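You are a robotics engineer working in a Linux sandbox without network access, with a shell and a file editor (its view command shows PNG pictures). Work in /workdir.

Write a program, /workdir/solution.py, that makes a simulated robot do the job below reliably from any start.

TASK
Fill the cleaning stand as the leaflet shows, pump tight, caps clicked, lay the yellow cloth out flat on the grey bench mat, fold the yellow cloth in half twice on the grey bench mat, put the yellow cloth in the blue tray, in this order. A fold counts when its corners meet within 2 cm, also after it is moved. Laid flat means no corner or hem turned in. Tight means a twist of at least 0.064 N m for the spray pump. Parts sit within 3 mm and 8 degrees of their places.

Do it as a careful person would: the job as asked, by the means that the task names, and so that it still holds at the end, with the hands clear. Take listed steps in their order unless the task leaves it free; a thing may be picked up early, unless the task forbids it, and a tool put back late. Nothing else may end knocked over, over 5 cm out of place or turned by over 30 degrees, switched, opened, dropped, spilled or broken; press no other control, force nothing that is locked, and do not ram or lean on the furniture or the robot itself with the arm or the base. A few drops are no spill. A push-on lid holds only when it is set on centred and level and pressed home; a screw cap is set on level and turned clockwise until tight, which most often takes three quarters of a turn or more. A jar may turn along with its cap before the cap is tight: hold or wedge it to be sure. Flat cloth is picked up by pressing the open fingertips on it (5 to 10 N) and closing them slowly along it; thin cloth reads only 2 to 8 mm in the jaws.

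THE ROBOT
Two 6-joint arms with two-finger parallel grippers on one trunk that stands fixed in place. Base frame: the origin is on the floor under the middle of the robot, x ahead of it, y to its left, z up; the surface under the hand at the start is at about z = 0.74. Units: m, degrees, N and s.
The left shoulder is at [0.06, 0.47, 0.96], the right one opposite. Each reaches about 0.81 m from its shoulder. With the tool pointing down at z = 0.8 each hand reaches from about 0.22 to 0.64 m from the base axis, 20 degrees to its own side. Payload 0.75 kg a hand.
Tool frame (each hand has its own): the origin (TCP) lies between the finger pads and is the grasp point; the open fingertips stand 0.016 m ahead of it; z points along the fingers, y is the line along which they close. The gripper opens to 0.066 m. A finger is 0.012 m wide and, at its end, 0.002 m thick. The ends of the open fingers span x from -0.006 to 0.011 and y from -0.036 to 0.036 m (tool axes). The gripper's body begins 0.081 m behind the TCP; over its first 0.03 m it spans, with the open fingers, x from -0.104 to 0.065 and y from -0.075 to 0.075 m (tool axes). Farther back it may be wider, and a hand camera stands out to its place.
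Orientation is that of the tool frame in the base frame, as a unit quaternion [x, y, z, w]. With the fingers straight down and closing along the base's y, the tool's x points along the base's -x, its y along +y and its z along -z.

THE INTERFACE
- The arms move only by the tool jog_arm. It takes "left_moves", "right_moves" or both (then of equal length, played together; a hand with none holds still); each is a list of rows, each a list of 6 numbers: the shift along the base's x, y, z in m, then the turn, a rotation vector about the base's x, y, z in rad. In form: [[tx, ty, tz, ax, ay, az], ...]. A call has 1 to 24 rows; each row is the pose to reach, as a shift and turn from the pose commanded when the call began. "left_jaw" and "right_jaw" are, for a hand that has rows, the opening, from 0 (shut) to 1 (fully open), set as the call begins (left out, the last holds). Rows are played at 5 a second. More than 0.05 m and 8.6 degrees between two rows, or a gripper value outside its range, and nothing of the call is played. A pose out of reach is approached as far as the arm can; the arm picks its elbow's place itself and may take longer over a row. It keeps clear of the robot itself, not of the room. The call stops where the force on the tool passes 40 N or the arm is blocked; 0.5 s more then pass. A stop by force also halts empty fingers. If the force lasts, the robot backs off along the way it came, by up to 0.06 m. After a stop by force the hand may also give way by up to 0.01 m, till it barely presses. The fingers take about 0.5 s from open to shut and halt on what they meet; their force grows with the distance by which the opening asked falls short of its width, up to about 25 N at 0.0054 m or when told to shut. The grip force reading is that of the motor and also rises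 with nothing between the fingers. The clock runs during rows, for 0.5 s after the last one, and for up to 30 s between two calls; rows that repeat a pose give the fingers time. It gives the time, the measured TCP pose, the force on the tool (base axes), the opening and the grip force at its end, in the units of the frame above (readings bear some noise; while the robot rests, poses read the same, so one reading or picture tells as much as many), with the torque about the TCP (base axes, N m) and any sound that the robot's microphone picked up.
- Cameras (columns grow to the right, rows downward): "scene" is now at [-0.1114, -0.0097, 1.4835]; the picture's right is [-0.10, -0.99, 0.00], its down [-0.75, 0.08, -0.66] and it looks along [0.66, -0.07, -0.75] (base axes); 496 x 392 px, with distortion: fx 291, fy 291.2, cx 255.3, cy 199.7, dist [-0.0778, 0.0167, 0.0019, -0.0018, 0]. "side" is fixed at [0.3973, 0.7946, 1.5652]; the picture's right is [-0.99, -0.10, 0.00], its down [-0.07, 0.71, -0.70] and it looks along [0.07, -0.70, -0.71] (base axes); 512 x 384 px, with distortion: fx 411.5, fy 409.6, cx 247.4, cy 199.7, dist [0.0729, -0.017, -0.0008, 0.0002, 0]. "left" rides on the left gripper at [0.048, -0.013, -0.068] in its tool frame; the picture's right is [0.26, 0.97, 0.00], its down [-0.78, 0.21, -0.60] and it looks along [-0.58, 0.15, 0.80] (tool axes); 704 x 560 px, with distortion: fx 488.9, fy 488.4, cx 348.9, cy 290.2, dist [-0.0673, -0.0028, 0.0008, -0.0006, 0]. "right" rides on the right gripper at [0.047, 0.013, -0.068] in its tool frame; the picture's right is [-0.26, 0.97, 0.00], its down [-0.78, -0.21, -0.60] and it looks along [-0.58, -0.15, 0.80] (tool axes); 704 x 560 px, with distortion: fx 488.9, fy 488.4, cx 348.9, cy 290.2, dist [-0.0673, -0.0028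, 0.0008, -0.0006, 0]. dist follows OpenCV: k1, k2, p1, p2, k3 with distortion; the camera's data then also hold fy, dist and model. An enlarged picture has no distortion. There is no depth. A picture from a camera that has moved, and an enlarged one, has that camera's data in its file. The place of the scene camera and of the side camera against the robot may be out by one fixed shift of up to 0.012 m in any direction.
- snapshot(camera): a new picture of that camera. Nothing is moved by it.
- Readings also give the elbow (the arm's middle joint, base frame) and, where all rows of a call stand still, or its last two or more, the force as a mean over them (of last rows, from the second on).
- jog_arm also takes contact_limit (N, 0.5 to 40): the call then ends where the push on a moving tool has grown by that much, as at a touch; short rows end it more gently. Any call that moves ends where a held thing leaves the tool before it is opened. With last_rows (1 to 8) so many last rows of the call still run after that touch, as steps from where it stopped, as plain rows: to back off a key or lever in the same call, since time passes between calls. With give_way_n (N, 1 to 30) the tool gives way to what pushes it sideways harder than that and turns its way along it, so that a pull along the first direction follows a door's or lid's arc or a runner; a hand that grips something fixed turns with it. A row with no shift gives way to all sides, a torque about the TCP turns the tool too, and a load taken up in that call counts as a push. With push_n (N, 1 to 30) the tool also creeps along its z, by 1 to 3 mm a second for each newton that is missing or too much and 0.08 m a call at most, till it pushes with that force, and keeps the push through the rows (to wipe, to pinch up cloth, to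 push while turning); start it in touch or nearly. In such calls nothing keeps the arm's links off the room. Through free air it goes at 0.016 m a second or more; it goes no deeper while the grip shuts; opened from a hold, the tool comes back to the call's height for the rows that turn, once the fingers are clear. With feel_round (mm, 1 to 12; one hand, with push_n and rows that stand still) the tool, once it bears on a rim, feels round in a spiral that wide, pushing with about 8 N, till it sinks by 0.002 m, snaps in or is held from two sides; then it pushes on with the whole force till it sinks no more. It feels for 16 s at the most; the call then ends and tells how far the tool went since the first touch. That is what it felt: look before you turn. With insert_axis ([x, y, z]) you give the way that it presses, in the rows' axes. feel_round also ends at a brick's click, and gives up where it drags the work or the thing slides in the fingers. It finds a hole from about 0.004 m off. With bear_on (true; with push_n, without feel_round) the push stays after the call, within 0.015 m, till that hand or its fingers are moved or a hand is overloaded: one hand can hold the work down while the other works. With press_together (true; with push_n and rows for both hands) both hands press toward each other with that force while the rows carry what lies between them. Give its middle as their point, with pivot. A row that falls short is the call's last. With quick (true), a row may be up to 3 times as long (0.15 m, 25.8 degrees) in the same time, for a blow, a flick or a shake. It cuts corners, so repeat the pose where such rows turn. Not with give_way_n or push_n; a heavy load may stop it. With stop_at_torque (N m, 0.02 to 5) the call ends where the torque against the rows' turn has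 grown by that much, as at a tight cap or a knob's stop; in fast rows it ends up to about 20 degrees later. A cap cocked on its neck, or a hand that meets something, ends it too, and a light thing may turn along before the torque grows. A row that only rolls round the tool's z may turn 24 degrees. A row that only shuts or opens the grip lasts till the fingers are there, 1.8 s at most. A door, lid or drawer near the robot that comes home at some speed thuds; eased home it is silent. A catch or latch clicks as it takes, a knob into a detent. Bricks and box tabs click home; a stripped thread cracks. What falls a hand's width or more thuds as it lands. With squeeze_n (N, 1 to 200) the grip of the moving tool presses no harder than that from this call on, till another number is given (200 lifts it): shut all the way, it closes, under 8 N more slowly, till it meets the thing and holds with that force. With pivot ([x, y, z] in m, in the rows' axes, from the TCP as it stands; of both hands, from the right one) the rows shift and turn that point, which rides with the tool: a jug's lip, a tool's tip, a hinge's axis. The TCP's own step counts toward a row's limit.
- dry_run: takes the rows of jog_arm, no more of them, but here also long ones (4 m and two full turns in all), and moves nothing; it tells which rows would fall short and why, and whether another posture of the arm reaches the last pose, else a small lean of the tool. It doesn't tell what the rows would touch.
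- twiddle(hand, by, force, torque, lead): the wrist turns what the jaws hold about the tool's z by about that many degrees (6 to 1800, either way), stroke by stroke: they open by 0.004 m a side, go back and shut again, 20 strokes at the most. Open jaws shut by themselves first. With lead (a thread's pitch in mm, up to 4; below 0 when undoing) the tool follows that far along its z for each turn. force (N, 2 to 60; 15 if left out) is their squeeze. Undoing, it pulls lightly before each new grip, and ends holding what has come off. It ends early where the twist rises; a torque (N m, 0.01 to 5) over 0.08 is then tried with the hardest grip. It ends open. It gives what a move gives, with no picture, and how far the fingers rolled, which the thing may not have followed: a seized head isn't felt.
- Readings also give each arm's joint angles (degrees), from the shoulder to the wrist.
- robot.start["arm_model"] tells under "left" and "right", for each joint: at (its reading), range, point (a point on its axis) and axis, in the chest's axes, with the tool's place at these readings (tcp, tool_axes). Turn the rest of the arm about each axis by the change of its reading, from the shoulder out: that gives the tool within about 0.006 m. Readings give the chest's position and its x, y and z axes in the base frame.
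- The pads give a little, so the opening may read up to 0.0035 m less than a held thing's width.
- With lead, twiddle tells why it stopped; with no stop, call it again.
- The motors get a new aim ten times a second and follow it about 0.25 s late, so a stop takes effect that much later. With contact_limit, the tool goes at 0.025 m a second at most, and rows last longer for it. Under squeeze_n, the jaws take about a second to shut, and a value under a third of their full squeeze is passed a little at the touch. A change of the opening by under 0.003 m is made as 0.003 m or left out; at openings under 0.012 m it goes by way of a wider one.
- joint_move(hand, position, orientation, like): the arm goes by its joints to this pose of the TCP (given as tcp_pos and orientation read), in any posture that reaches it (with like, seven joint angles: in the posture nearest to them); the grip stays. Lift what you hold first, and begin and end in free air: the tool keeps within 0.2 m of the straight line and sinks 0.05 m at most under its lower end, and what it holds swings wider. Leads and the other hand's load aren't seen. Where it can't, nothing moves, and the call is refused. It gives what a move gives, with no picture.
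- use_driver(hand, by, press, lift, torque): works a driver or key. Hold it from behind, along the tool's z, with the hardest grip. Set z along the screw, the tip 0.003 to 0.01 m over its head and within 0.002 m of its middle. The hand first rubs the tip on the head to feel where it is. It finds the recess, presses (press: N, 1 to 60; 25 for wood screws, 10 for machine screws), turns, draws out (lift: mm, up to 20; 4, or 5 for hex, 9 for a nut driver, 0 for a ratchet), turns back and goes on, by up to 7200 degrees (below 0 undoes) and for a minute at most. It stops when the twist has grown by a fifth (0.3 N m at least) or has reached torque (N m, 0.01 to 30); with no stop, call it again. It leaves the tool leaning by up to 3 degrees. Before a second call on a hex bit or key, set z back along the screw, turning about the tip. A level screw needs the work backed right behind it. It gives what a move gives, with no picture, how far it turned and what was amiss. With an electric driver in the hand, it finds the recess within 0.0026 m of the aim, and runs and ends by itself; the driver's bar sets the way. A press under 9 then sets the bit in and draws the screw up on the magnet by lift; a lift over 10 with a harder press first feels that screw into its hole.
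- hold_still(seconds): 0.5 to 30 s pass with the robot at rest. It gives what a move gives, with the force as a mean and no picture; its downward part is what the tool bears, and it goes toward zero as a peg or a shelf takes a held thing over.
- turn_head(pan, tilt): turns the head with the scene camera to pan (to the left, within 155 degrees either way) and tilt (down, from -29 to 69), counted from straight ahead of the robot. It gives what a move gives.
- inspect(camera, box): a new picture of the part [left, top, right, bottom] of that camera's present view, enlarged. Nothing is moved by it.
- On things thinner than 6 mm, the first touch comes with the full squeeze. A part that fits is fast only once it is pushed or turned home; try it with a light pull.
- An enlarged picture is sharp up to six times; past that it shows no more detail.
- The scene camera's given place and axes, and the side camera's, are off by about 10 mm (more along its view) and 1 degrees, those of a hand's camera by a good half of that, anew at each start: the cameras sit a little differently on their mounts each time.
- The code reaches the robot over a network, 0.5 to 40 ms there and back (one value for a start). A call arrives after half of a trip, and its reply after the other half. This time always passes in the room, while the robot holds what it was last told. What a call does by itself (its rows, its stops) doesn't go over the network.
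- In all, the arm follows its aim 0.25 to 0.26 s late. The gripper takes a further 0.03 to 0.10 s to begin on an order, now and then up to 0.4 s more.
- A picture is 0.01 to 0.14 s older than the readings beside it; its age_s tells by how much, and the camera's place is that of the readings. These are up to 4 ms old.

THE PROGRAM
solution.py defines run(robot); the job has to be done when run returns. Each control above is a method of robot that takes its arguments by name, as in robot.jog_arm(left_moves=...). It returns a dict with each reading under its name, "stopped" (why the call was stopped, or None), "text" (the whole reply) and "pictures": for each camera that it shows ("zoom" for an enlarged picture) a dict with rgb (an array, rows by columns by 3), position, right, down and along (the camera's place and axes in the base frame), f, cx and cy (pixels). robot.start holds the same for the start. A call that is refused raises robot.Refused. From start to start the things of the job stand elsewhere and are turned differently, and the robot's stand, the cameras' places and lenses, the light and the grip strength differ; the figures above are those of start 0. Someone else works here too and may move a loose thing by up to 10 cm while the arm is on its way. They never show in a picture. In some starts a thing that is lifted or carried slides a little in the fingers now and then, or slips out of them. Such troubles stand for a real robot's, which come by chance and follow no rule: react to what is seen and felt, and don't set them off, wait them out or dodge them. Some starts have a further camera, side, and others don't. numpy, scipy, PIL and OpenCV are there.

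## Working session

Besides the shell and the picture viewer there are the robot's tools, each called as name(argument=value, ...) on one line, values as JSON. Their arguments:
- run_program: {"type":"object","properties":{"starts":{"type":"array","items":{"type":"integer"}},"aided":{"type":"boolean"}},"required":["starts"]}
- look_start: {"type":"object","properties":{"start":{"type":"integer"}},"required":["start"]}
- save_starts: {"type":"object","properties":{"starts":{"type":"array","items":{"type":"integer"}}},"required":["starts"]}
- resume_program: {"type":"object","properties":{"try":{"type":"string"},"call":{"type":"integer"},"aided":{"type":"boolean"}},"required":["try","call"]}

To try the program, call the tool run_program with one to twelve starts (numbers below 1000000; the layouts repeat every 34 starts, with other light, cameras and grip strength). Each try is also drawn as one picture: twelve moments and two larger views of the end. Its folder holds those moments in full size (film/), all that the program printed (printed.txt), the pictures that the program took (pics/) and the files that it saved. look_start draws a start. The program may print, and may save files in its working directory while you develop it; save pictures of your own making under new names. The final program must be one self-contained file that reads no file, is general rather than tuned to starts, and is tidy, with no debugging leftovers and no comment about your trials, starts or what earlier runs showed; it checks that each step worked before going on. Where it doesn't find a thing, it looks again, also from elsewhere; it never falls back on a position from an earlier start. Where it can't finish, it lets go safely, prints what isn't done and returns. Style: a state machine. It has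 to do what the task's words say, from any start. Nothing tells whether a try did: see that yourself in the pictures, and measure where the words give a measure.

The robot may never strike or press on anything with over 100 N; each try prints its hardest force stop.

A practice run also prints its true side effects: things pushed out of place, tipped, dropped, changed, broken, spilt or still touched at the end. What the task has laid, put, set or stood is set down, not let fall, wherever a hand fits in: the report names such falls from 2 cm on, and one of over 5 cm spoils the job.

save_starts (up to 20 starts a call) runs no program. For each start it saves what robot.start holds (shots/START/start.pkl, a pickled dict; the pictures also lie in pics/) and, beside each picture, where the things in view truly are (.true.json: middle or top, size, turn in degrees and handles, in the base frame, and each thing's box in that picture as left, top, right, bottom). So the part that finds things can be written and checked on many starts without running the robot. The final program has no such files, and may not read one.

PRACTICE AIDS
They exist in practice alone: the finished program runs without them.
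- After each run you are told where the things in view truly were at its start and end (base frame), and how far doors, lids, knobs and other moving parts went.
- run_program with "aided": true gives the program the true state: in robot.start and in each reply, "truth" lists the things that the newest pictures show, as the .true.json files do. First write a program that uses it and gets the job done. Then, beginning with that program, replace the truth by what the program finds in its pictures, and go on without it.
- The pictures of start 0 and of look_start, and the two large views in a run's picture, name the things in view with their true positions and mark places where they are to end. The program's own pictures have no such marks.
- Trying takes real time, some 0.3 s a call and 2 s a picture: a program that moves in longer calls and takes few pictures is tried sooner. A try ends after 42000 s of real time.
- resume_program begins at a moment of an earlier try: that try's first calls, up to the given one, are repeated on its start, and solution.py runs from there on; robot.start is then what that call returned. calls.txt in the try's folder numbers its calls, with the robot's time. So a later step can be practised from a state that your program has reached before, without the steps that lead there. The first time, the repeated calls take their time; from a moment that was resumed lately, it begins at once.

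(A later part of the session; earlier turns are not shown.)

View /workdir/out/m.png

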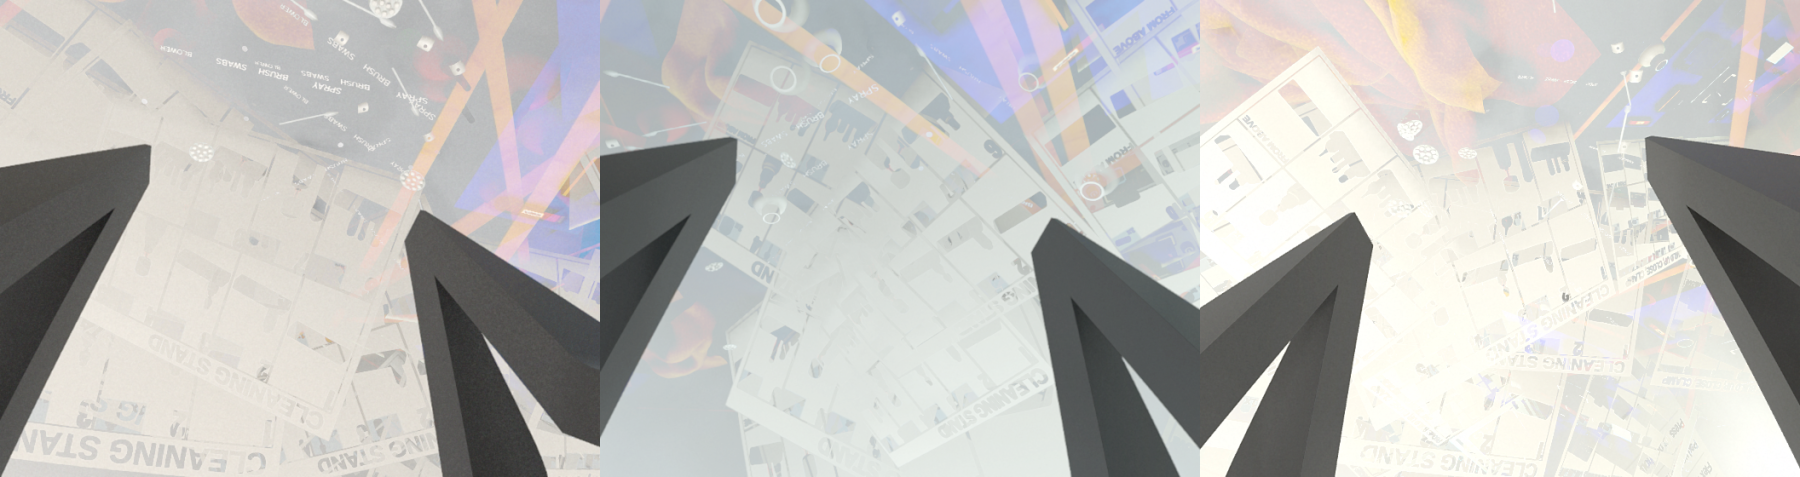

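```bash
mkdir -p /workdir/parts; cd /workdir/parts; cat > p00_base.py <<'E'
"""Fill the cleaning stand, then flatten, fold and put away the yellow cloth.

The program calibrates both arms and the cameras against each other, finds every thing by
fitting its shape to the pictures, and works through the job as a state machine in which
each state checks its own result. Lengths are in metres, angles in radians.
"""
import itertools

import cv2
import numpy as np
from scipy import ndimage
from scipy.optimize import least_squares
from scipy.spatial import cKDTree
from scipy.spatial.transform import Rotation

MM = 1e-3
DEG = np.pi / 180
UP = np.array([0.0, 0.0, 1.0])
TABLE = 0.74
HANDS = ("left", "right")


class Trouble(Exception):
    """A step did not work out; the state machine looks again and retries it."""


def note(*words):
    """Report progress."""
    print(*words)


# ---------------------------------------------------------------- geometry

def unit(v):
    v = np.asarray(v, float)
    return v / np.maximum(np.linalg.norm(v, axis=-1, keepdims=True), 1e-12)


def length(v):
    return np.linalg.norm(v, axis=-1)


def wrap(angle):
    return (angle + np.pi) % (2 * np.pi) - np.pi


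def heading(angle):
    return np.array([np.cos(angle), np.sin(angle), 0.0])


def bearing(v):
    return np.arctan2(v[1], v[0])


def at_height(point, z):
    return np.array([point[0], point[1], z])


def rot_y(a):
    c, s = np.cos(a), np.sin(a)
    return np.array([[c, 0, s], [0, 1, 0], [-s, 0, c]])


def rot_z(a):
    c, s = np.cos(a), np.sin(a)
    return np.array([[c, -s, 0], [s, c, 0], [0, 0, 1]])


def turn(rotvec):
    return cv2.Rodrigues(np.asarray(rotvec, float))[0]


def rotvec_of(matrix):
    return Rotation.from_matrix(matrix).as_rotvec()


def turn_between(a, b):
    """The shortest rotation that takes direction a to direction b."""
    axis = np.cross(a, b)
    return turn(unit(axis) * np.arctan2(length(axis), np.dot(a, b)))


def angle_between(a, b):
    return np.arctan2(length(np.cross(a, b)), np.dot(a, b))


def across(axis):
    """Two unit vectors at right angles to the axis and to each other."""
    first = unit(np.cross(axis, UP if abs(axis[2]) < 0.9 else [1.0, 0.0, 0.0]))
    return first, np.cross(axis, first)


def tool_down(yaw, tilt=0.0):
    """Fingers down, leaning by tilt toward the heading yaw, along which the camera looks."""
    return rot_z(yaw) @ rot_y(-tilt) @ np.diag([-1.0, 1.0, -1.0])


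class Pose:
    """A place p and the axes R, as columns."""

    def __init__(self, p, R):
        self.p = np.array(p, float)
        self.R = np.array(R, float)

    def __mul__(self, other):
        return Pose(self.p + self.R @ other.p, self.R @ other.R)

    def inverse(self):
        return Pose(-self.R.T @ self.p, self.R.T)

    def world(self, points):
        return np.asarray(points) @ self.R.T + self.p

    def local(self, points):
        return (np.asarray(points) - self.p) @ self.R

    def shifted(self, shift):
        return Pose(self.p + shift, self.R)

    def nudged(self, six):
        """Shifted and turned along its own axes."""
        return self * Pose(six[:3], turn(six[3:]))

    def offset_to(self, other):
        """The shift and the rotation vector that lead to the other pose, in base axes."""
        return np.r_[other.p - self.p, rotvec_of(other.R @ self.R.T)]

    def toward(self, other, share):
        step = self.offset_to(other) * share
        return Pose(self.p + step[:3], turn(step[3:]) @ self.R)


# ---------------------------------------------------------------- pictures

class View:
    """A picture with the pose and the lens of the camera that took it."""

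    def __init__(self, picture, pose):
        self.rgb = picture["rgb"]
        self.pose = pose
        self.focal = np.array([picture["f"], picture.get("fy", picture["f"])], float)
        self.centre = np.array([picture["cx"], picture["cy"]], float)
        self.dist = np.array(picture.get("dist", np.zeros(5)), float)
        self.size = np.array(self.rgb.shape[1::-1])
        self.hidden = np.zeros(self.rgb.shape[:2], bool)
        self.cache = {}

    def project(self, points):
        local = self.pose.local(points)
        flat = local[..., :2] / np.maximum(local[..., 2:], 1e-3)
        if self.dist.any():
            k1, k2, p1, p2, k3 = self.dist
            x, y = flat[..., 0], flat[..., 1]
            r2 = np.minimum(x * x + y * y, 2.0)
            gain = 1 + r2 * (k1 + r2 * (k2 + r2 * k3))
            flat = np.stack([x * gain + 2 * p1 * x * y + p2 * (r2 + 2 * x * x),
                             y * gain + 2 * p2 * x * y + p1 * (r2 + 2 * y * y)], -1)
        return flat * self.focal + self.centre

    def undistort(self, pixels):
        flat = (np.asarray(pixels, float) - self.centre) / self.focal
        if not self.dist.any() or not flat.size:
            return flat
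        return cv2.undistortPointsIter(flat.reshape(-1, 1, 2), np.eye(3), self.dist, None, None,
                                       (3, 12, 1e-7)).reshape(flat.shape)

    def rays(self, pixels):
        flat = self.undistort(pixels)
        return unit(np.concatenate([flat, np.ones_like(flat[..., :1])], -1) @ self.pose.R.T)

    def on_level(self, pixels, z):
        """Where the rays through these pixels meet the height z."""
        rays = self.rays(pixels)
        return self.pose.p + rays * ((z - self.pose.p[2]) / rays[..., 2])[..., None]

    def shows(self, pixels, margin=0):
        """Which pixels lie in the picture and are not hidden by the robot."""
        inside = ((pixels >= margin) & (pixels <= self.size - 1 - margin)).all(-1)
        return inside & ~self.pick(self.hidden, pixels)

    def pick(self, image, pixels):
        at = np.clip(np.rint(pixels), 0, self.size - 1).astype(int)
        return image[at[..., 1], at[..., 0]]

    def pixel_size(self, point):
        return length(point - self.pose.p) / self.focal[0]


def sample(image, pixels):
    """The image's values at an array (rows, columns, 2) of places between pixels."""
    at = np.ascontiguousarray(pixels, np.float32)
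    return cv2.remap(image, at, None, cv2.INTER_LINEAR, borderMode=cv2.BORDER_REPLICATE)


def given_pose(picture):
    u, _, v = np.linalg.svd(np.c_[picture["right"], picture["down"], picture["along"]])
    return Pose(picture["position"], u @ v)


E
cat > p10_kin.py <<'E'
# ---------------------------------------------------------------- the arms' build

SHOULDER = {"left": np.array([0.06, 0.47, 0.96]), "right": np.array([0.06, -0.47, 0.96])}
UPPER_ARM, FOREARM, WRIST_TO_TCP = 0.30585, 0.3, 0.2
ELBOW_CRANK = 11.23 * DEG
JAW_SPAN = 0.066
CAMERA_MOUNT = {
    "left": Pose([0.0476, -0.0126, -0.0685], turn(np.array([-31.15, -23.96, 72.43]) * DEG)),
    "right": Pose([0.0476, 0.0126, -0.0683], turn(np.array([-25.63, -33.39, 100.81]) * DEG)),
}


def chain(hand, q):
    """The elbow, the wrist, the tool's pose and the joints' axes at the joint angles q."""
    waist = rot_z(q[0])
    upper = waist @ rot_y(q[1])
    fore = upper @ rot_y(q[2])
    rolled = fore @ rot_z(q[3])
    tool = rolled @ rot_y(q[4]) @ rot_z(q[5])
    elbow = SHOULDER[hand] + upper[:, 2] * UPPER_ARM
    wrist = elbow + fore[:, 2] * FOREARM
    axes = np.array([UP, waist[:, 1], waist[:, 1], fore[:, 2], rolled[:, 1], tool[:, 2]])
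    return elbow, wrist, Pose(wrist + tool[:, 2] * WRIST_TO_TCP, tool), axes


def forward(hand, q):
    return chain(hand, q)[2]


def jacobian(hand, q):
    elbow, wrist, tool, axes = chain(hand, q)
    pivots = np.array([SHOULDER[hand], SHOULDER[hand], elbow, wrist, wrist, wrist])
    return np.r_[np.cross(axes, tool.p - pivots).T, axes.T]


def inverse(hand, pose):
    """Joint angles for a tool pose, elbow up; the arm is straight where it falls short."""
    to_wrist = pose.p - pose.R[:, 2] * WRIST_TO_TCP - SHOULDER[hand]
    cosine = (to_wrist @ to_wrist - UPPER_ARM ** 2 - FOREARM ** 2) / (2 * UPPER_ARM * FOREARM)
    elbow = np.arccos(min(1.0, max(-1.0, cosine)))
    waist = bearing(to_wrist)
    shoulder = (np.arctan2(np.hypot(*to_wrist[:2]), to_wrist[2])
                - np.arctan2(FOREARM * np.sin(elbow), UPPER_ARM + FOREARM * np.cos(elbow)))
    m = (rot_z(waist) @ rot_y(shoulder + elbow)).T @ pose.R
    return np.array([waist, shoulder, elbow, np.arctan2(m[1, 2], m[0, 2]),
                     np.arccos(min(1.0, max(-1.0, m[2, 2]))), np.arctan2(m[2, 1], -m[2, 0])])


def read_joints(hand, reply):
    """The motors' angles, from the joint readings and the tool pose reading together."""
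    a = np.array(reply[hand + "_joint angles"]) * DEG
    side = -1 if hand == "left" else 1
    q = np.array([side * a[0], a[1] + ELBOW_CRANK, a[3] - ELBOW_CRANK, side * a[4], a[5], side * a[6]])
    read = Pose(reply[hand + "_tcp_pos"], Rotation.from_quat(reply[hand + "_orientation"]).as_matrix())
    weights = np.repeat([1 / (0.25 * MM), 1 / (0.06 * DEG)], 3)
    rows = np.r_[jacobian(hand, q) * weights[:, None], np.eye(6) / (0.03 * DEG)]
    misses = np.r_[forward(hand, q).offset_to(read) * weights, np.zeros(6)]
    return q + np.linalg.lstsq(rows, misses, rcond=None)[0]


E
cat > p30_calib.py <<'E'
# ---------------------------------------------------------------- calibration

class Calibration:
    """The joints' zero errors and the errors of the cameras' mounts.

    They are found by bundle adjustment from features that the pictures share, together with
    the outline of each hand's own fingers.
    """

    ARM_SPREAD = np.r_[np.array([2, 0.7, 0.7, 4, 3, 3]) * DEG, [5 * MM] * 3, [0.7 * DEG] * 3]
    SPREAD = np.r_[ARM_SPREAD, ARM_SPREAD, [15 * MM] * 3, [1.2 * DEG] * 3]
    SHOT_SPREAD = np.repeat([0.25 * MM, 0.05 * DEG], 3)
    START = {"left": 0, "right": 12, "scene": 24}

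    def __init__(self):
        self.values = np.zeros(30)
        self.landmarks = np.zeros((0, 3))

    def offsets(self, hand):
        return self.values[self.START[hand]:][:6]

    def mount(self, hand, values=None):
        values = self.values if values is None else values
        return CAMERA_MOUNT[hand].nudged(values[self.START[hand] + 6:][:6])

    def camera_pose(self, camera, basis, values=None):
        """The true pose of a camera; basis is the arm's joint reading or the scene camera's given pose."""
        values = self.values if values is None else values
        own = values[self.START[camera]:][:6]
        if camera == "scene":
            return basis.nudged(own)
        return forward(camera, basis + own) * self.mount(camera, values)

    def solve(self, shots):
        """Fit everything to shots, a list of (camera, basis, view); returns each shot's support."""
        fingers = {hand: finger_outline([v for c, _, v in shots if c == hand]) for hand in HANDS}
        for hand in HANDS:
            self.fit_mount(hand, fingers[hand])
        for camera, basis, view in shots:
            view.pose = self.camera_pose(camera, basis)
            if camera in HANDS:
                view.hidden = fingers[camera].hidden
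        shot_of, point_of, seen, points = feature_tracks([view for _, _, view in shots])
        if len(points) < 40:
            return np.zeros(len(shots), int)
        slack = np.zeros((len(shots), 6))
        sharpness = np.array([min(view.focal[0], 700.0) for _, _, view in shots])[shot_of, None] / 0.4
        for tolerance in np.r_[np.geomspace(40, 1.2, 14), [1.2] * 4]:
            poses, slopes = self.linearise(shots, slack)
            axes = np.array([pose.R for pose in poses])[shot_of]
            local = np.einsum("nji,nj->ni", axes, points[point_of] - np.array([p.p for p in poses])[shot_of])
            local[:, 2] = np.maximum(local[:, 2], 0.05)
            miss = (local[:, :2] / local[:, 2:] - seen) * sharpness
            weight = 1 / np.sqrt(1 + (miss ** 2).sum(1, keepdims=True) / tolerance ** 2)
            lens = np.zeros((len(local), 2, 3))
            lens[:, 0, 0] = lens[:, 1, 1] = 1 / local[:, 2]
            lens[:, :, 2] = -local[:, :2] / local[:, 2:] ** 2
            lens *= (sharpness * weight)[:, :, None]
            by_pose = np.concatenate([-lens, np.cross(lens, local[:, None, :])], 2)
            step, point_step = self.schur_step(by_pose @ slopes[shot_of], lens @ axes.transpose(0, 2, 1),
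                                               miss * weight, point_of, slack, fingers)
            self.values += step[:30]
            slack += step[30:].reshape(-1, 6)
            points += point_step
        good = length(miss) < 2.5
        self.landmarks = points[np.bincount(point_of, good) >= 3]
        for (camera, basis, view), own in zip(shots, slack):
            view.pose = self.camera_pose(camera, basis).nudged(own)
        return np.bincount(shot_of[good], minlength=len(shots))

    def linearise(self, shots, slack):
        """Each shot's pose and its slopes, in its own axes, against all unknowns."""
        poses, slopes = [], np.zeros((len(shots), 6, 30 + slack.size))
        for k, (camera, basis, _) in enumerate(shots):
            pose = self.camera_pose(camera, basis)
            for i in self.START[camera] + np.arange(6 if camera == "scene" else 12):
                moved = pose.inverse() * self.camera_pose(camera, basis, self.values + 1e-4 * np.eye(30)[i])
                slopes[k, :, i] = np.r_[moved.p, rotvec_of(moved.R)] / 1e-4
            slopes[k, :, 30 + 6 * k:36 + 6 * k] = np.eye(6)
            poses.append(pose.nudged(slack[k]))
        return poses, slopes

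    def schur_step(self, by_unknown, by_point, miss, point_of, slack, fingers):
        count, size = point_of.max() + 1, by_unknown.shape[2]
        point_point, point_unknown, point_miss = np.zeros((count, 3, 3)), np.zeros((count, 3, size)), np.zeros((count, 3))
        np.add.at(point_point, point_of, by_point.transpose(0, 2, 1) @ by_point)
        np.add.at(point_unknown, point_of, by_point.transpose(0, 2, 1) @ by_unknown)
        np.add.at(point_miss, point_of, np.einsum("nij,ni->nj", by_point, miss))
        point_inverse = np.linalg.inv(point_point + 100 * np.eye(3))
        reduced = point_inverse @ point_unknown
        flat = by_unknown.reshape(-1, size)
        prior = np.r_[self.SPREAD, np.tile(self.SHOT_SPREAD, len(slack))] ** -2.0
        normal = flat.T @ flat - point_unknown.reshape(-1, size).T @ reduced.reshape(-1, size) + np.diag(prior)
        slope = flat.T @ miss.ravel() - reduced.reshape(-1, size).T @ point_miss.ravel()
        slope += prior * np.r_[self.values, slack.ravel()]
        for hand in HANDS:
            own = self.START[hand] + 6 + np.arange(6)
            here = fingers[hand].misses(self.mount(hand))
            rows = np.array([fingers[hand].misses(self.mount(hand, self.values + 1e-5 * np.eye(30)[i])) - here
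                             for i in own]).T / 1e-5
            normal[np.ix_(own, own)] += rows.T @ rows
            slope[own] += rows.T @ here
        step = -np.linalg.solve(normal, slope)
        return step, -np.einsum("nij,nj->ni", point_inverse, point_miss) - reduced @ step

    def fit_mount(self, hand, fingers):
        own = self.START[hand] + 6 + np.arange(6)
        fit = least_squares(lambda x: np.r_[fingers.misses(CAMERA_MOUNT[hand].nudged(x)), x / self.SPREAD[own]],
                            np.zeros(6), x_scale=self.SPREAD[own])
        self.values[own] = fit.x


def feature_tracks(views):
    """Features seen in several views: the view, the point and the ray of each sighting, and the points."""
    sift, matcher = cv2.SIFT_create(900, contrastThreshold=0.02), cv2.BFMatcher()
    found = []
    for view in views:
        free = (~view.hidden).astype(np.uint8)
        keys, descriptors = sift.detectAndCompute(view.rgb, cv2.erode(free, np.ones((13, 13), np.uint8)))
        found.append((view.undistort(np.array([k.pt for k in keys]).reshape(-1, 2) - 0.25), descriptors))
    parent = {}

    def root(node):
        while parent.setdefault(node, node) != node:
            node = parent[node]
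        return node

    for i, j in itertools.combinations(range(len(views)), 2):
        if min(len(found[i][0]), len(found[j][0])) < 20 or length(views[i].pose.p - views[j].pose.p) < 0.02:
            continue
        pairs = np.array([(a.queryIdx, a.trainIdx) for a, b in matcher.knnMatch(found[i][1], found[j][1], k=2)
                          if a.distance < 0.7 * b.distance])
        if len(pairs) < 14:
            continue
        _, agree = cv2.findEssentialMat(found[i][0][pairs[:, 0]], found[j][0][pairs[:, 1]], np.eye(3),
                                        cv2.RANSAC, 0.999, 0.0016)
        if agree is not None and agree.sum() >= 12:
            for a, b in pairs[agree[:, 0] > 0]:
                parent[root((i, a))] = root((j, b))
    tracks = {}
    for node in parent:
        tracks.setdefault(root(node), []).append(node)
    sightings, points = [], []
    for track in tracks.values():
        if len(track) < 3 or len({i for i, _ in track}) < len(track):
            continue
        rays = unit([views[i].pose.R @ np.r_[found[i][0][k], 1] for i, k in track])
        origins = np.array([views[i].pose.p for i, _ in track])
        point, firmness = nearest_to_rays(origins, rays)
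        off = length(unit(point - origins) - rays).max()
        if firmness > 0.002 and off < 0.12 and TABLE - 0.08 < point[2] < TABLE + 0.4:
            sightings += [(i, len(points), *found[i][0][k]) for i, k in track]
            points.append(point)
    table = np.array(sightings).reshape(-1, 4)
    return table[:, 0].astype(int), table[:, 1].astype(int), table[:, 2:], np.array(points)


def nearest_to_rays(origins, rays):
    """The point nearest to all rays, and how firmly their spread of directions fixes it."""
    off_ray = np.eye(3) - rays[:, :, None] * rays[:, None, :]
    total = off_ray.sum(0)
    point = np.linalg.solve(total + 1e-9 * np.eye(3), np.einsum("nij,nj->i", off_ray, origins))
    return point, np.linalg.eigvalsh(total)[0] / len(rays)


E
cat > p31_fingers.py <<'E'
FINGER_EDGES = None


class finger_outline:
    """The straight edges of a hand's open fingers, from the part of its pictures that stays dark."""

    def __init__(self, views):
        view = views[0]
        bright = cv2.GaussianBlur(np.max([v.rgb.mean(2) for v in views], 0).astype(np.float32), (0, 0), 0.8)
        dark = bright < 0.55 * np.median(bright[:view.size[1] // 5])
        count, labels, stats, _ = cv2.connectedComponentsWithStats(dark.astype(np.uint8))
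        largest = 1 + np.argsort(-stats[1:, cv2.CC_STAT_AREA])[:2]
        self.hidden = np.isin(labels, largest)
        self.rays = []
        for label in sorted(largest, key=lambda k: stats[k, cv2.CC_STAT_LEFT]):
            outline = max(cv2.findContours((labels == label).astype(np.uint8), cv2.RETR_EXTERNAL,
                                           cv2.CHAIN_APPROX_NONE)[0], key=len)[:, 0]
            self.rays.append(self.edges_of(view, bright, outline))

    @staticmethod
    def edges_of(view, bright, outline):
        """Two rays on each of the outer edge, the tip's edge and the inner edge of one finger."""
        top = outline[outline[:, 1].argmin()]
        near = np.roll(outline, len(outline) // 2 - outline[:, 1].argmin(), 0)
        near = near[(length(near - top) < 170) & (near[:, 0] > 3) & (near[:, 0] < view.size[0] - 4)]
        near = near[np.abs(np.arange(len(near)) - length(near - top).argmin()) < 170].astype(float)
        inward = 1 if top[0] < view.size[0] / 2 else -1
        if (near[-1, 0] - near[0, 0]) * inward < 0:
            near = near[::-1]
        first = length(near - top).argmin()
        chord = unit(near[-1] - near[first])
        second = first + np.abs((near[first:] - near[first]) @ [chord[1], -chord[0]]).argmax()
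        rays = []
        for part in (near[:first - 7], near[first + 6:second - 4], near[second + 6:]):
            if len(part) < 12:
                return None
            along = unit(part[-1] - part[0])
            normal = np.array([along[1], -along[0]])
            steps = np.arange(-5, 5.1, 0.5)
            profile = sample(bright, part[:, None] + steps[:, None] * normal)
            share = (profile - profile[:, :1]) / (profile[:, -1:] - profile[:, :1] + 1e-3)
            edge = view.undistort(part + normal * (5.25 - 0.5 * np.clip(share, 0, 1).sum(1))[:, None])
            vx, vy, x, y = cv2.fitLine((edge * 500).astype(np.float32), cv2.DIST_HUBER, 0.3, 0.01, 0.001)[:, 0]
            direction, middle = np.array([vx, vy]), np.array([x, y]) / 500
            rays.append([np.r_[middle + direction * (direction @ (end - middle)), 1] for end in edge[[0, -1]]])
        return np.array(rays)

    def misses(self, mount):
        """How far, in standard errors, the seen edges lie off the fingers' true edges."""
        misses = []
        for rays in self.rays:
            if rays is None or FINGER_EDGES is None:
                continue
            side = np.sign((mount.R @ rays[1, 0])[1] * 0.1 + mount.p[1])
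            edges = mount.local(FINGER_EDGES * [1, side, 1])
            planes = unit(np.cross(edges[:, 0], edges[:, 1]))
            misses += list(np.einsum("eij,ej->ei", rays, planes).ravel() / 0.001)
        return np.array(misses)


E
cd ../dev; cat > build.py <<'E'
import glob,sys
def source(): return ''.join(open(f).read() for f in sorted(glob.glob('/workdir/parts/p*.py'))).rstrip()+'\n'
def load():
    import types
    m=types.ModuleType('sol'); sys.modules['sol']=m
    open('/workdir/out/sol_src.py','w').write(source())
    exec(compile(source(),'/workdir/out/sol_src.py','exec'),m.__dict__); return m
E
cat > t_cal.py <<'E'
import build,pickle,time,sys; S=build.load(); globals().update({k:v for k,v in S.__dict__.items() if k[0]!='_'})
np.set_printoptions(precision=2,suppress=True,linewidth=200)
def shots_of(run):
    L=pickle.load(open(run+'/log.pkl','rb')); out=[]
    for n,e in L[1:]:
        for c,p in e['pics'].items():
            if c in HANDS: out.append((c,read_joints(c,e),View(p,None)))
            else: out.append(('scene',given_pose(p),View(p,None)))
    return out
def show(v):
    for k in (0,12): print('  dq',v[k:k+6]/DEG,'cam',v[k+6:k+9]/MM,v[k+9:k+12]/DEG)
    print('  scene',v[24:27]/MM,v[27:]/DEG)
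if __name__=='__main__':
  for s in (1,2,7):
    sh=shots_of(f'../runs/005_start{s}'); c=Calibration(); t=time.time(); sup=c.solve(sh); print(s,time.time()-t,sup); show(c.values)
    F={h:finger_outline([v for k,_,v in sh if k==h]).rays for h in HANDS}
    pickle.dump((c.values,F,c.landmarks),open(f'../out/cal{s}.pkl','wb'))
E
python3 t_cal.py
```

```text
1 27.348593711853027 [ 53  79 180  14 267 286 230 272 229 250 260 175 235 324 273 278 260 273 171 269 243 279  99 300 249 297 224 271 174 295 255 200 266 294 194 299 253 256 162 314]
  dq [-1.49  0.47 -0.61  4.64 -1.76  2.23] cam [ 3.32 -1.7  -6.14] [0.02 0.02 0.1 ]
  dq [ 0.69  0.38 -0.68 -2.17 -1.39 -0.23] cam [ 3.96 -2.27 -5.47] [0.43 0.23 0.07]
  scene [  3.98 -15.39  -2.59] [ 0.25 -0.27 -0.43]
2 21.219767570495605 [ 61  75 203   8 233 156 301 240 236 209 188 286 246 258 308 263 234 174 272 272 122 286 266 271 285 267 253 274 194 314 210 124 118 182 180 294 309 160 293 182]
  dq [ 1.32 -0.42 -0.29 -5.08  0.07  0.9 ] cam [-4.37  0.85 -0.08] [-0.37 -0.09  0.08]
  dq [-0.65 -0.13 -0.12  0.45  1.57 -1.75] cam [ 2.37 -0.75 -4.46] [-0.05  0.62  0.3 ]
  scene [ 1.02 -0.38  0.64] [ 0.96 -0.12  0.09]
7 27.004993200302124 [105  82 252   9 250 135 305 229 256 205 237 325 239 280 293 260 216 173 265 259 145 281 311 247 255 291 277 291 227 324 212 116  65 177 177 300 329 158 241 177]
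  dq [-1.3   0.    0.44  3.6   0.36  0.31] cam [ 1.3  -4.56  8.49] [-0.74 -0.24 -0.18]
  dq [ 0.02 -0.15 -0.04  0.16  1.48 -2.23] cam [-1.62 -2.05  2.83] [-0.15  0.81  0.49]
  scene [-10.14  -4.18  -6.22] [-0.59  0.61 -0.92]
```

```bash
cd /workdir/dev; cat > t_fing.py <<'E'
from t_cal import *
from tab import truth
D=[]
for s in (1,2,7):
    v,F,X=pickle.load(open(f'../out/cal{s}.pkl','rb')); c=Calibration(); c.values=v
    T=truth(s); tx,ty=T['blue tray']['centre'][:2]
    m=(abs(X[:,0]-tx-0.08)<0.04)&(abs(X[:,1]-ty-0.56)<0.12)&(abs(X[:,2]-0.765)<0.012); print(s,np.sort(X[m,2])*1e3)
    for n in ('swab tube','spray bottle'):
        m=length(X[:,:2]-T[n]['centre'][:2])<0.02; print(n,T[n]['foot_top_z'],(X[m]-np.r_[T[n]['centre'][:2],0])[:6].ravel()*1e3)
    for h in HANDS:
        M=c.mount(h)
        for rays in F[h]:
            side=np.sign((M.R@rays[1,0])[1]*0.1+M.p[1]); R=rays@M.R.T*[1,side,1]; o=M.p*[1,side,1]
            D.append((s,h,side,o,R))
            n=np.cross(R[:,0],R[:,1]); A=np.cross(n[0],n[1]); B=np.cross(n[1],n[2])
            print(s,h,side,'corners at z=16:',(o+A*(0.016-o[2])/A[2])*1e3,(o+B*(0.016-o[2])/B[2])*1e3,' at y=33',(o+B*(0.033-o[1])/B[1])*1e3)
pickle.dump(D,open('../out/fing.pkl','wb'))
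for e in range(3):
    N=np.array([unit(np.cross(d[4][e,0],d[4][e,1])) for d in D]); b=np.array([n@d[3] for n,d in zip(N,D)])
    o=[]
    for z in ([0.015,-0.01] if e!=1 else []):
        x,res,_,_=np.linalg.lstsq(N[:,:2],b-N[:,2]*z,rcond=None); o.append((np.r_[x,z]*1e3,np.sqrt(res/len(D))*1e3))
    for xx in ([0.005,-0.005] if e==1 else []):
        x,res,_,_=np.linalg.lstsq(N[:,1:],b-N[:,0]*xx,rcond=None); o.append((np.r_[xx,x]*1e3,np.sqrt(res/len(D))*1e3))
    print(e,o)
E
python3 t_fing.py
```

```text
1 [753.45 753.97 754.82 754.9  755.83 756.86 758.54 758.54 758.76 760.51 762.36 764.06 764.18 764.18 764.52 764.78 765.05 765.09 765.12 765.28 765.29 765.31 765.33 765.34 765.34 765.34 765.4  765.42
 765.47 765.54 765.54 765.55 765.62 765.62 765.62 765.64 765.64 765.65 765.75 765.75 765.78 765.78 765.79 765.8  765.81 765.89 765.9  766.03 766.03 766.09 766.12 766.13 766.22 766.25 766.25 766.29
 766.39 766.44 766.44 766.46 766.49 766.5  766.56 766.91 767.06 767.12 767.43 767.51 768.05 768.74 775.71]
swab tube [0.74, 0.815] [  4.66  -4.34 781.93   6.72 -10.06 785.2   16.89   5.8  811.83   1.87  10.38 809.3    6.07 -10.88 789.49   6.04 -10.9  789.48]
spray bottle [0.74, 0.822] [  1.71  -3.23 812.12  12.01   0.29 810.32   7.17  -0.23 821.57]
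1 left -1.0 corners at z=16: [ 9.89 33.19 16.  ] [-0.65 33.02 16.  ]  at y=33 [-0.59 33.   15.9 ]
1 left 1.0 corners at z=16: [ 9.55 32.69 16.  ] [-0.96 32.76 16.  ]  at y=33 [-1.26 33.   16.49]
1 right -1.0 corners at z=16: [ 9.33 32.31 16.  ] [-1.12 32.39 16.  ]  at y=33 [-1.76 33.   17.06]
1 right 1.0 corners at z=16: [ 9.36 33.58 16.  ] [-1.42 33.5  16.  ]  at y=33 [ 0.26 33.   13.24]
2 [755.75 764.29 764.46 764.46 765.94 768.3  768.55 769.29 769.5  769.69 769.88 769.92 770.04 770.09 770.1  770.26 770.35 770.37 770.49 770.67 770.76 770.82 770.83 770.92 770.92 770.93 770.94 771.01
 771.01 771.02 771.08 771.1  771.11 771.17 771.24 771.26 771.3  771.32 771.35 771.36 771.36 771.46 771.47 771.53 771.57 771.65 771.65 771.76 771.81 771.81 771.85 772.28 772.36 772.52 772.66 772.69
 772.77 772.85]
swab tube [0.74, 0.815] [ -8.2   -0.87 817.44  -2.38   2.98 817.63   1.67  -2.53 817.97  -0.83 -15.02 792.78  -4.17  -9.66 817.78  -7.99 -10.01 816.84]
spray bottle [0.74, 0.822] [-13.04  -6.42 795.51  13.74  -9.17 796.14  11.55 -12.77 773.58  14.68 -10.71 787.49   8.02   9.48 773.87   5.17  -6.01 815.39]
2 left -1.0 corners at z=16: [ 9.01 32.59 16.  ] [-1.54 32.55 16.  ]  at y=33 [-2.88 33.   18.42]
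2 left 1.0 corners at z=16: [ 8.19 33.35 16.  ] [-2.08 33.28 16.  ]  at y=33 [-1.81 33.   15.52]
2 right -1.0 corners at z=16: [ 9.02 33.67 16.  ] [-1.56 33.69 16.  ]  at y=33 [-0.84 33.   14.79]
2 right 1.0 corners at z=16: [ 9.35 33.49 16.  ] [-1.33 33.32 16.  ]  at y=33 [-0.39 33.   14.39]
7 [758.71 761.7  764.02 764.06 764.41 764.65 765.03 765.07 765.14 765.5  765.52 765.61 765.7  765.75 766.05 766.08 766.18 766.19 766.25 766.3  766.33 766.34 766.36 766.37 766.43 766.5  766.51 766.51
 766.56 766.57 766.58 766.59 766.6  766.62 766.62 766.66 766.68 766.71 766.72 766.72 766.74 766.75 766.77 766.77 766.77 766.88 766.9  766.92 766.92 766.93 766.95 766.98 767.03 767.03 767.1  767.1
 767.11 767.12 767.14 767.18 767.19 767.22 767.22 767.23 767.29 767.3  767.32 767.39 767.4  767.45 767.52 767.59 767.63 767.75 767.86 767.87 767.97 767.97 767.98 768.28 768.36 768.94 770.49]
swab tube [0.74, 0.815] [ -7.84   1.49 816.68 -11.8    6.31 808.88 -13.29  -6.98 785.65  -3.62   8.43 815.3   -4.55  12.54 783.49  -5.74   0.22 815.09]
spray bottle [0.74, 0.822] [  0.86 -16.01 789.66   0.49 -16.77 790.07   8.63  -8.76 783.77  -0.54  -0.39 801.91 -17.6   -6.13 790.25   7.73 -10.18 773.96]
7 left -1.0 corners at z=16: [ 9.18 33.08 16.  ] [-1.47 33.04 16.  ]  at y=33 [-1.38 33.   15.86]
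7 left 1.0 corners at z=16: [ 8.2  33.26 16.  ] [-2.29 33.2  16.  ]  at y=33 [-2.08 33.   15.67]
7 right -1.0 corners at z=16: [ 8.21 31.98 16.  ] [-2.11 31.86 16.  ]  at y=33 [-3.44 33.   18.14]
7 right 1.0 corners at z=16: [ 9.16 33.27 16.  ] [-1.46 33.31 16.  ]  at y=33 [-0.78 33.   14.88]
0 [(array([ 7.32, 39.05, 15.  ]), array([0.41])), (array([ 12.43,  49.75, -10.  ]), array([0.43]))]
1 [(array([ 5.  , 33.31, 16.72]), array([0.44])), (array([-5.  , 33.2 , 16.56]), array([0.44]))]
2 [(array([-3.09, 33.69, 15.  ]), array([0.45])), (array([-12.12,  36.2 , -10.  ]), array([0.45]))]
```

```bash
cd /workdir/dev; cat > t_fing2.py <<'E'
from t_cal import *
D=[]
for s in (1,2,7):
    v,F,X=pickle.load(open(f'../out/cal{s}.pkl','rb')); c=Calibration(); c.values=v
    for h in HANDS: D.append((h,c.mount(h),F[h]))
E0=np.array([[[8,37,15],[12.4,49.7,-10]],[[9,33.1,16],[-1.5,33.1,16]],[[-1.9,33.1,15],[-9,33.2,-10]]])*MM
def edges(x,k):
    E=E0.copy(); y=x[:12]+(x[12:24] if k else -x[12:24])
    E[0,:,:2]+=y[0:4].reshape(2,2); E[1,:,1:]+=y[4:8].reshape(2,2); E[2,:,:2]+=y[8:12].reshape(2,2); return E
def res(x,sep):
    o=[]
    for i,(h,M,F) in enumerate(D):
        M=M.nudged(x[24+6*i:30+6*i])
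        for rays in F:
            side=np.sign((M.R@rays[1,0])[1]*0.1+M.p[1]); e=M.local(edges(x,side*M.p[1]>0)*[1,side,1]); pl=unit(np.cross(e[:,0],e[:,1]))
            o+=list(np.einsum('eij,ej->ei',rays,pl).ravel()/0.0005)
    return np.r_[o,x[:12]/0.003,x[12:24]/sep,x[24:]/np.tile(np.repeat([0.6*MM,0.15*DEG],3),len(D))]
for sep in (1e-6,2e-4):
    s=least_squares(res,np.zeros(24+6*len(D)),args=(sep,),x_scale=1e-3); print(s.fun[:72].reshape(12,6).std(),s.fun[:72].reshape(12,6)[:4]); print(edges(s.x,0).reshape(3,6)*1e3,edges(s.x,1).reshape(3,6)*1e3); print(s.x[24:].reshape(-1,6)/np.repeat([MM,DEG],3))
E
python3 t_fing2.py
```

```text
0.41679590516389664 [[-0.07 -0.07  0.44 -0.81 -0.09  0.51]
 [ 0.09  0.15  0.79 -0.43 -0.5  -0.05]
 [ 0.44  0.79 -0.17  0.13  0.27 -0.59]
 [ 0.33  0.88  0.8  -0.52 -0.16 -0.69]]
[[  7.89  37.42  15.    13.02  48.09 -10.  ]
 [  9.    33.18  16.35  -1.5   33.04  16.12]
 [ -2.35  33.33  15.   -11.32  35.82 -10.  ]] [[  7.89  37.42  15.    13.02  48.09 -10.  ]
 [  9.    33.18  16.35  -1.5   33.04  16.12]
 [ -2.35  33.33  15.   -11.32  35.82 -10.  ]]
[[ 0.14  0.49  0.07 -0.02 -0.07 -0.01]
 [-0.58  0.12 -0.01 -0.08  0.12 -0.38]
 [-0.47 -0.2  -0.48  0.02  0.1  -0.18]
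 [-0.05 -0.06  1.54  0.07  0.11 -0.1 ]
 [-0.06 -0.21  0.11  0.1   0.1  -0.39]
 [-0.33 -0.06 -1.25 -0.06 -0.27  0.34]]
0.337021046356873 [[-0.08 -0.29  0.36 -0.58 -0.23  0.54]
 [-0.09 -0.25  0.39 -0.33 -0.25  0.26]
 [ 0.49  0.7  -0.18  0.26  0.14 -0.63]
 [ 0.3   0.6   0.38 -0.47  0.05 -0.38]]
[[  8.3   35.75  15.    13.31  46.79 -10.  ]
 [  9.    33.25  16.53  -1.5   33.35  16.74]
 [ -2.62  33.44  15.   -11.59  35.9  -10.  ]] [[  8.63  35.74  15.    13.59  46.84 -10.  ]
 [  9.    33.27  16.57  -1.5   33.24  16.77]
 [ -2.6   33.47  15.   -11.65  36.   -10.  ]]
[[ 0.17  0.51  0.04 -0.04 -0.11  0.06]
 [-0.45  0.11 -0.02 -0.11  0.09 -0.39]
 [-0.52 -0.22 -0.48  0.04  0.09 -0.13]
 [ 0.01 -0.07  1.53  0.06  0.11 -0.14]
 [-0.05 -0.21  0.14  0.1   0.06 -0.32]
 [-0.36 -0.05 -1.25 -0.06 -0.23  0.27]]
```

```bash
cd /workdir/dev; df -h /workdir | tail -1
python3 - <<'E'
s=open('../parts/p31_fingers.py').read()
s=s.replace("FINGER_EDGES = None","""FINGER_EDGES = np.array([[[7.89, 37.42, 15], [13.02, 48.09, -10]],
                         [[9, 33.18, 16.35], [-1.5, 33.04, 16.12]],
                         [[-2.35, 33.33, 15], [-11.32, 35.82, -10]]]) * MM""").replace("if rays is None or FINGER_EDGES is None:","if rays is None:").replace("finger_outline","FingerOutline")
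open('../parts/p31_fingers.py','w').write(s)
s=open('../parts/p30_calib.py').read().replace("finger_outline","FingerOutline"); open('../parts/p30_calib.py','w').write(s)
s=open('t_cal.py').read().replace("finger_outline","FingerOutline"); open('t_cal.py','w').write(s)
E
cat > t_design.py <<'E'
from t_cal import *
rng=np.random.default_rng(0); h=sys.argv[1]; sg=1 if h=='left' else -1
c=Calibration(); tgt=np.array([0.58,0.2 if h=='left' else 0.12,0.79])
def J(q,cam=True):
    f=lambda v:(c.camera_pose(h,q,v) if cam else forward(h,q+v[c.START[h]:][:6]))
    P=f(c.values); A=np.array([P.offset_to(f(c.values+1e-5*np.eye(30)[c.START[h]+i]))/1e-5 for i in range(12)]).T
    d=P.p-tgt; G=np.zeros((6,7)); G[:3,:3]=np.eye(3); G[3:,3:6]=np.eye(3); G[:3,3:6]=np.cross(np.eye(3),d).T; G[:3,6]=d
    return np.c_[A,G]
C=[]
while len(C)<1500:
    p=np.array([rng.uniform(0.24,0.5),sg*rng.uniform(0.1,0.5),rng.uniform(0.95,1.1)]); az=bearing(p-SHOULDER[h])
    yaw,tilt,roll=az+rng.uniform(-70,70)*DEG,rng.uniform(-20,50)*DEG,rng.uniform(-150,150)*DEG
    P=Pose(p,tool_down(yaw,tilt)@rot_z(roll)); q=inverse(h,P); cam=P*CAMERA_MOUNT[h]; d=tgt-cam.p; l=cam.local(tgt)
    if 35<q[2]/DEG<125 and 25<q[4]/DEG<105 and abs(q[3])<60*DEG and abs(q[5])<140*DEG and abs(l[0]/l[2])<0.2 and -0.3<l[1]/l[2]<0.15 and length(d)<0.55: C.append((P,q,J(q)/np.repeat([0.3*MM,0.06*DEG],3)[:,None]))
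W=[]
while len(W)<60:
    p=np.array([rng.uniform(0.3,0.58),rng.uniform(0,0.4) if h=='left' else rng.uniform(-0.35,0),rng.uniform(0.75,0.85)]); P=Pose(p,tool_down(bearing(p-SHOULDER[h])+rng.uniform(-60,60)*DEG,rng.uniform(0,30)*DEG)); q=inverse(h,P)
    if q[2]>0.5: W.append(J(q,False))
W=np.array(W); pr=np.diag(np.r_[Calibration.ARM_SPREAD[:6],[0.3*MM]*3,[0.12*DEG]*3,[1]*7]**-2.0)
def cost(S):
    V=np.linalg.inv(pr+sum(C[i][2].T@C[i][2] for i in S)); v=np.einsum('nij,jk,nik->i',W,V,W)/len(W); return np.sqrt(v[:3].sum()),v
for n in (4,5,6,8):
    S=list(range(n))
    for it in range(2):
        for k in range(n): S[k]=min(range(0,len(C),1 if n==6 else 3),key=lambda i:cost(S[:k]+[i]+S[k+1:])[0])
    print(n,np.sqrt(cost(S)[1])/np.repeat([MM,DEG],3),'random',np.sqrt(cost(range(n))[1])/np.repeat([MM,DEG],3))
    if n==6:
        for i in S: print('  ',C[i][0].p,C[i][1]/DEG)
E
python3 t_design.py left & python3 t_design.py right > /tmp/r; wait; cat /tmp/r
```

```text
/dev/vda        252G  1.9G   80G   3% /
4 [0.29 0.3  0.35 0.05 0.05 0.12] random [0.63 0.76 0.75 0.09 0.07 0.13]
5 [0.27 0.26 0.3  0.04 0.04 0.11] random [0.58 0.72 0.73 0.09 0.06 0.12]
6 [0.23 0.24 0.26 0.04 0.04 0.11] random [0.49 0.56 0.64 0.08 0.06 0.12]
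   [0.29 0.17 0.96] [-74.33  17.88 101.18  47.85  70.71 -68.19]
   [0.49 0.1  0.96] [ -46.68   47.54   45.07   17.8    77.91 -124.81]
   [0.25 0.34 1.03] [-74.24 -11.77 121.    47.05  88.89  11.92]
   [0.5  0.34 0.99] [-10.37  41.1   50.54 -13.98 101.47  52.  ]
   [0.35 0.46 0.97] [ 28.31   0.71 121.25 -49.87  70.91  80.88]
   [0.45 0.2  0.96] [-20.23  21.01  98.76 -58.43  43.23 -42.37]
8 [0.22 0.22 0.24 0.04 0.04 0.11] random [0.3  0.3  0.38 0.04 0.04 0.11]
4 [0.32 0.33 0.36 0.05 0.06 0.12] random [0.67 0.58 0.74 0.07 0.08 0.14]
5 [0.29 0.3  0.32 0.05 0.05 0.11] random [0.59 0.55 0.67 0.07 0.08 0.13]
6 [0.26 0.27 0.28 0.04 0.04 0.11] random [0.53 0.48 0.62 0.06 0.06 0.13]
   [ 0.49 -0.3   0.95] [   4.49   25.26   95.87   59.72   53.76 -122.69]
   [ 0.25 -0.13  0.98] [ 82.94  14.57 104.08 -55.06  64.79  14.83]
   [ 0.32 -0.19  1.02] [ 41.51  -6.12 114.3   20.13  34.27  12.83]
   [ 0.49 -0.13  0.95] [ 23.58  44.75  62.13  48.97  69.26 -14.42]
   [ 0.45 -0.24  0.96] [  21.8    14.25  104.     36.85   33.21 -128.23]
   [ 0.48 -0.11  1.1 ] [ 52.4   33.98  49.77 -34.78  73.79 -80.92]
8 [0.23 0.25 0.25 0.04 0.04 0.11] random [0.42 0.4  0.49 0.05 0.05 0.12]
```

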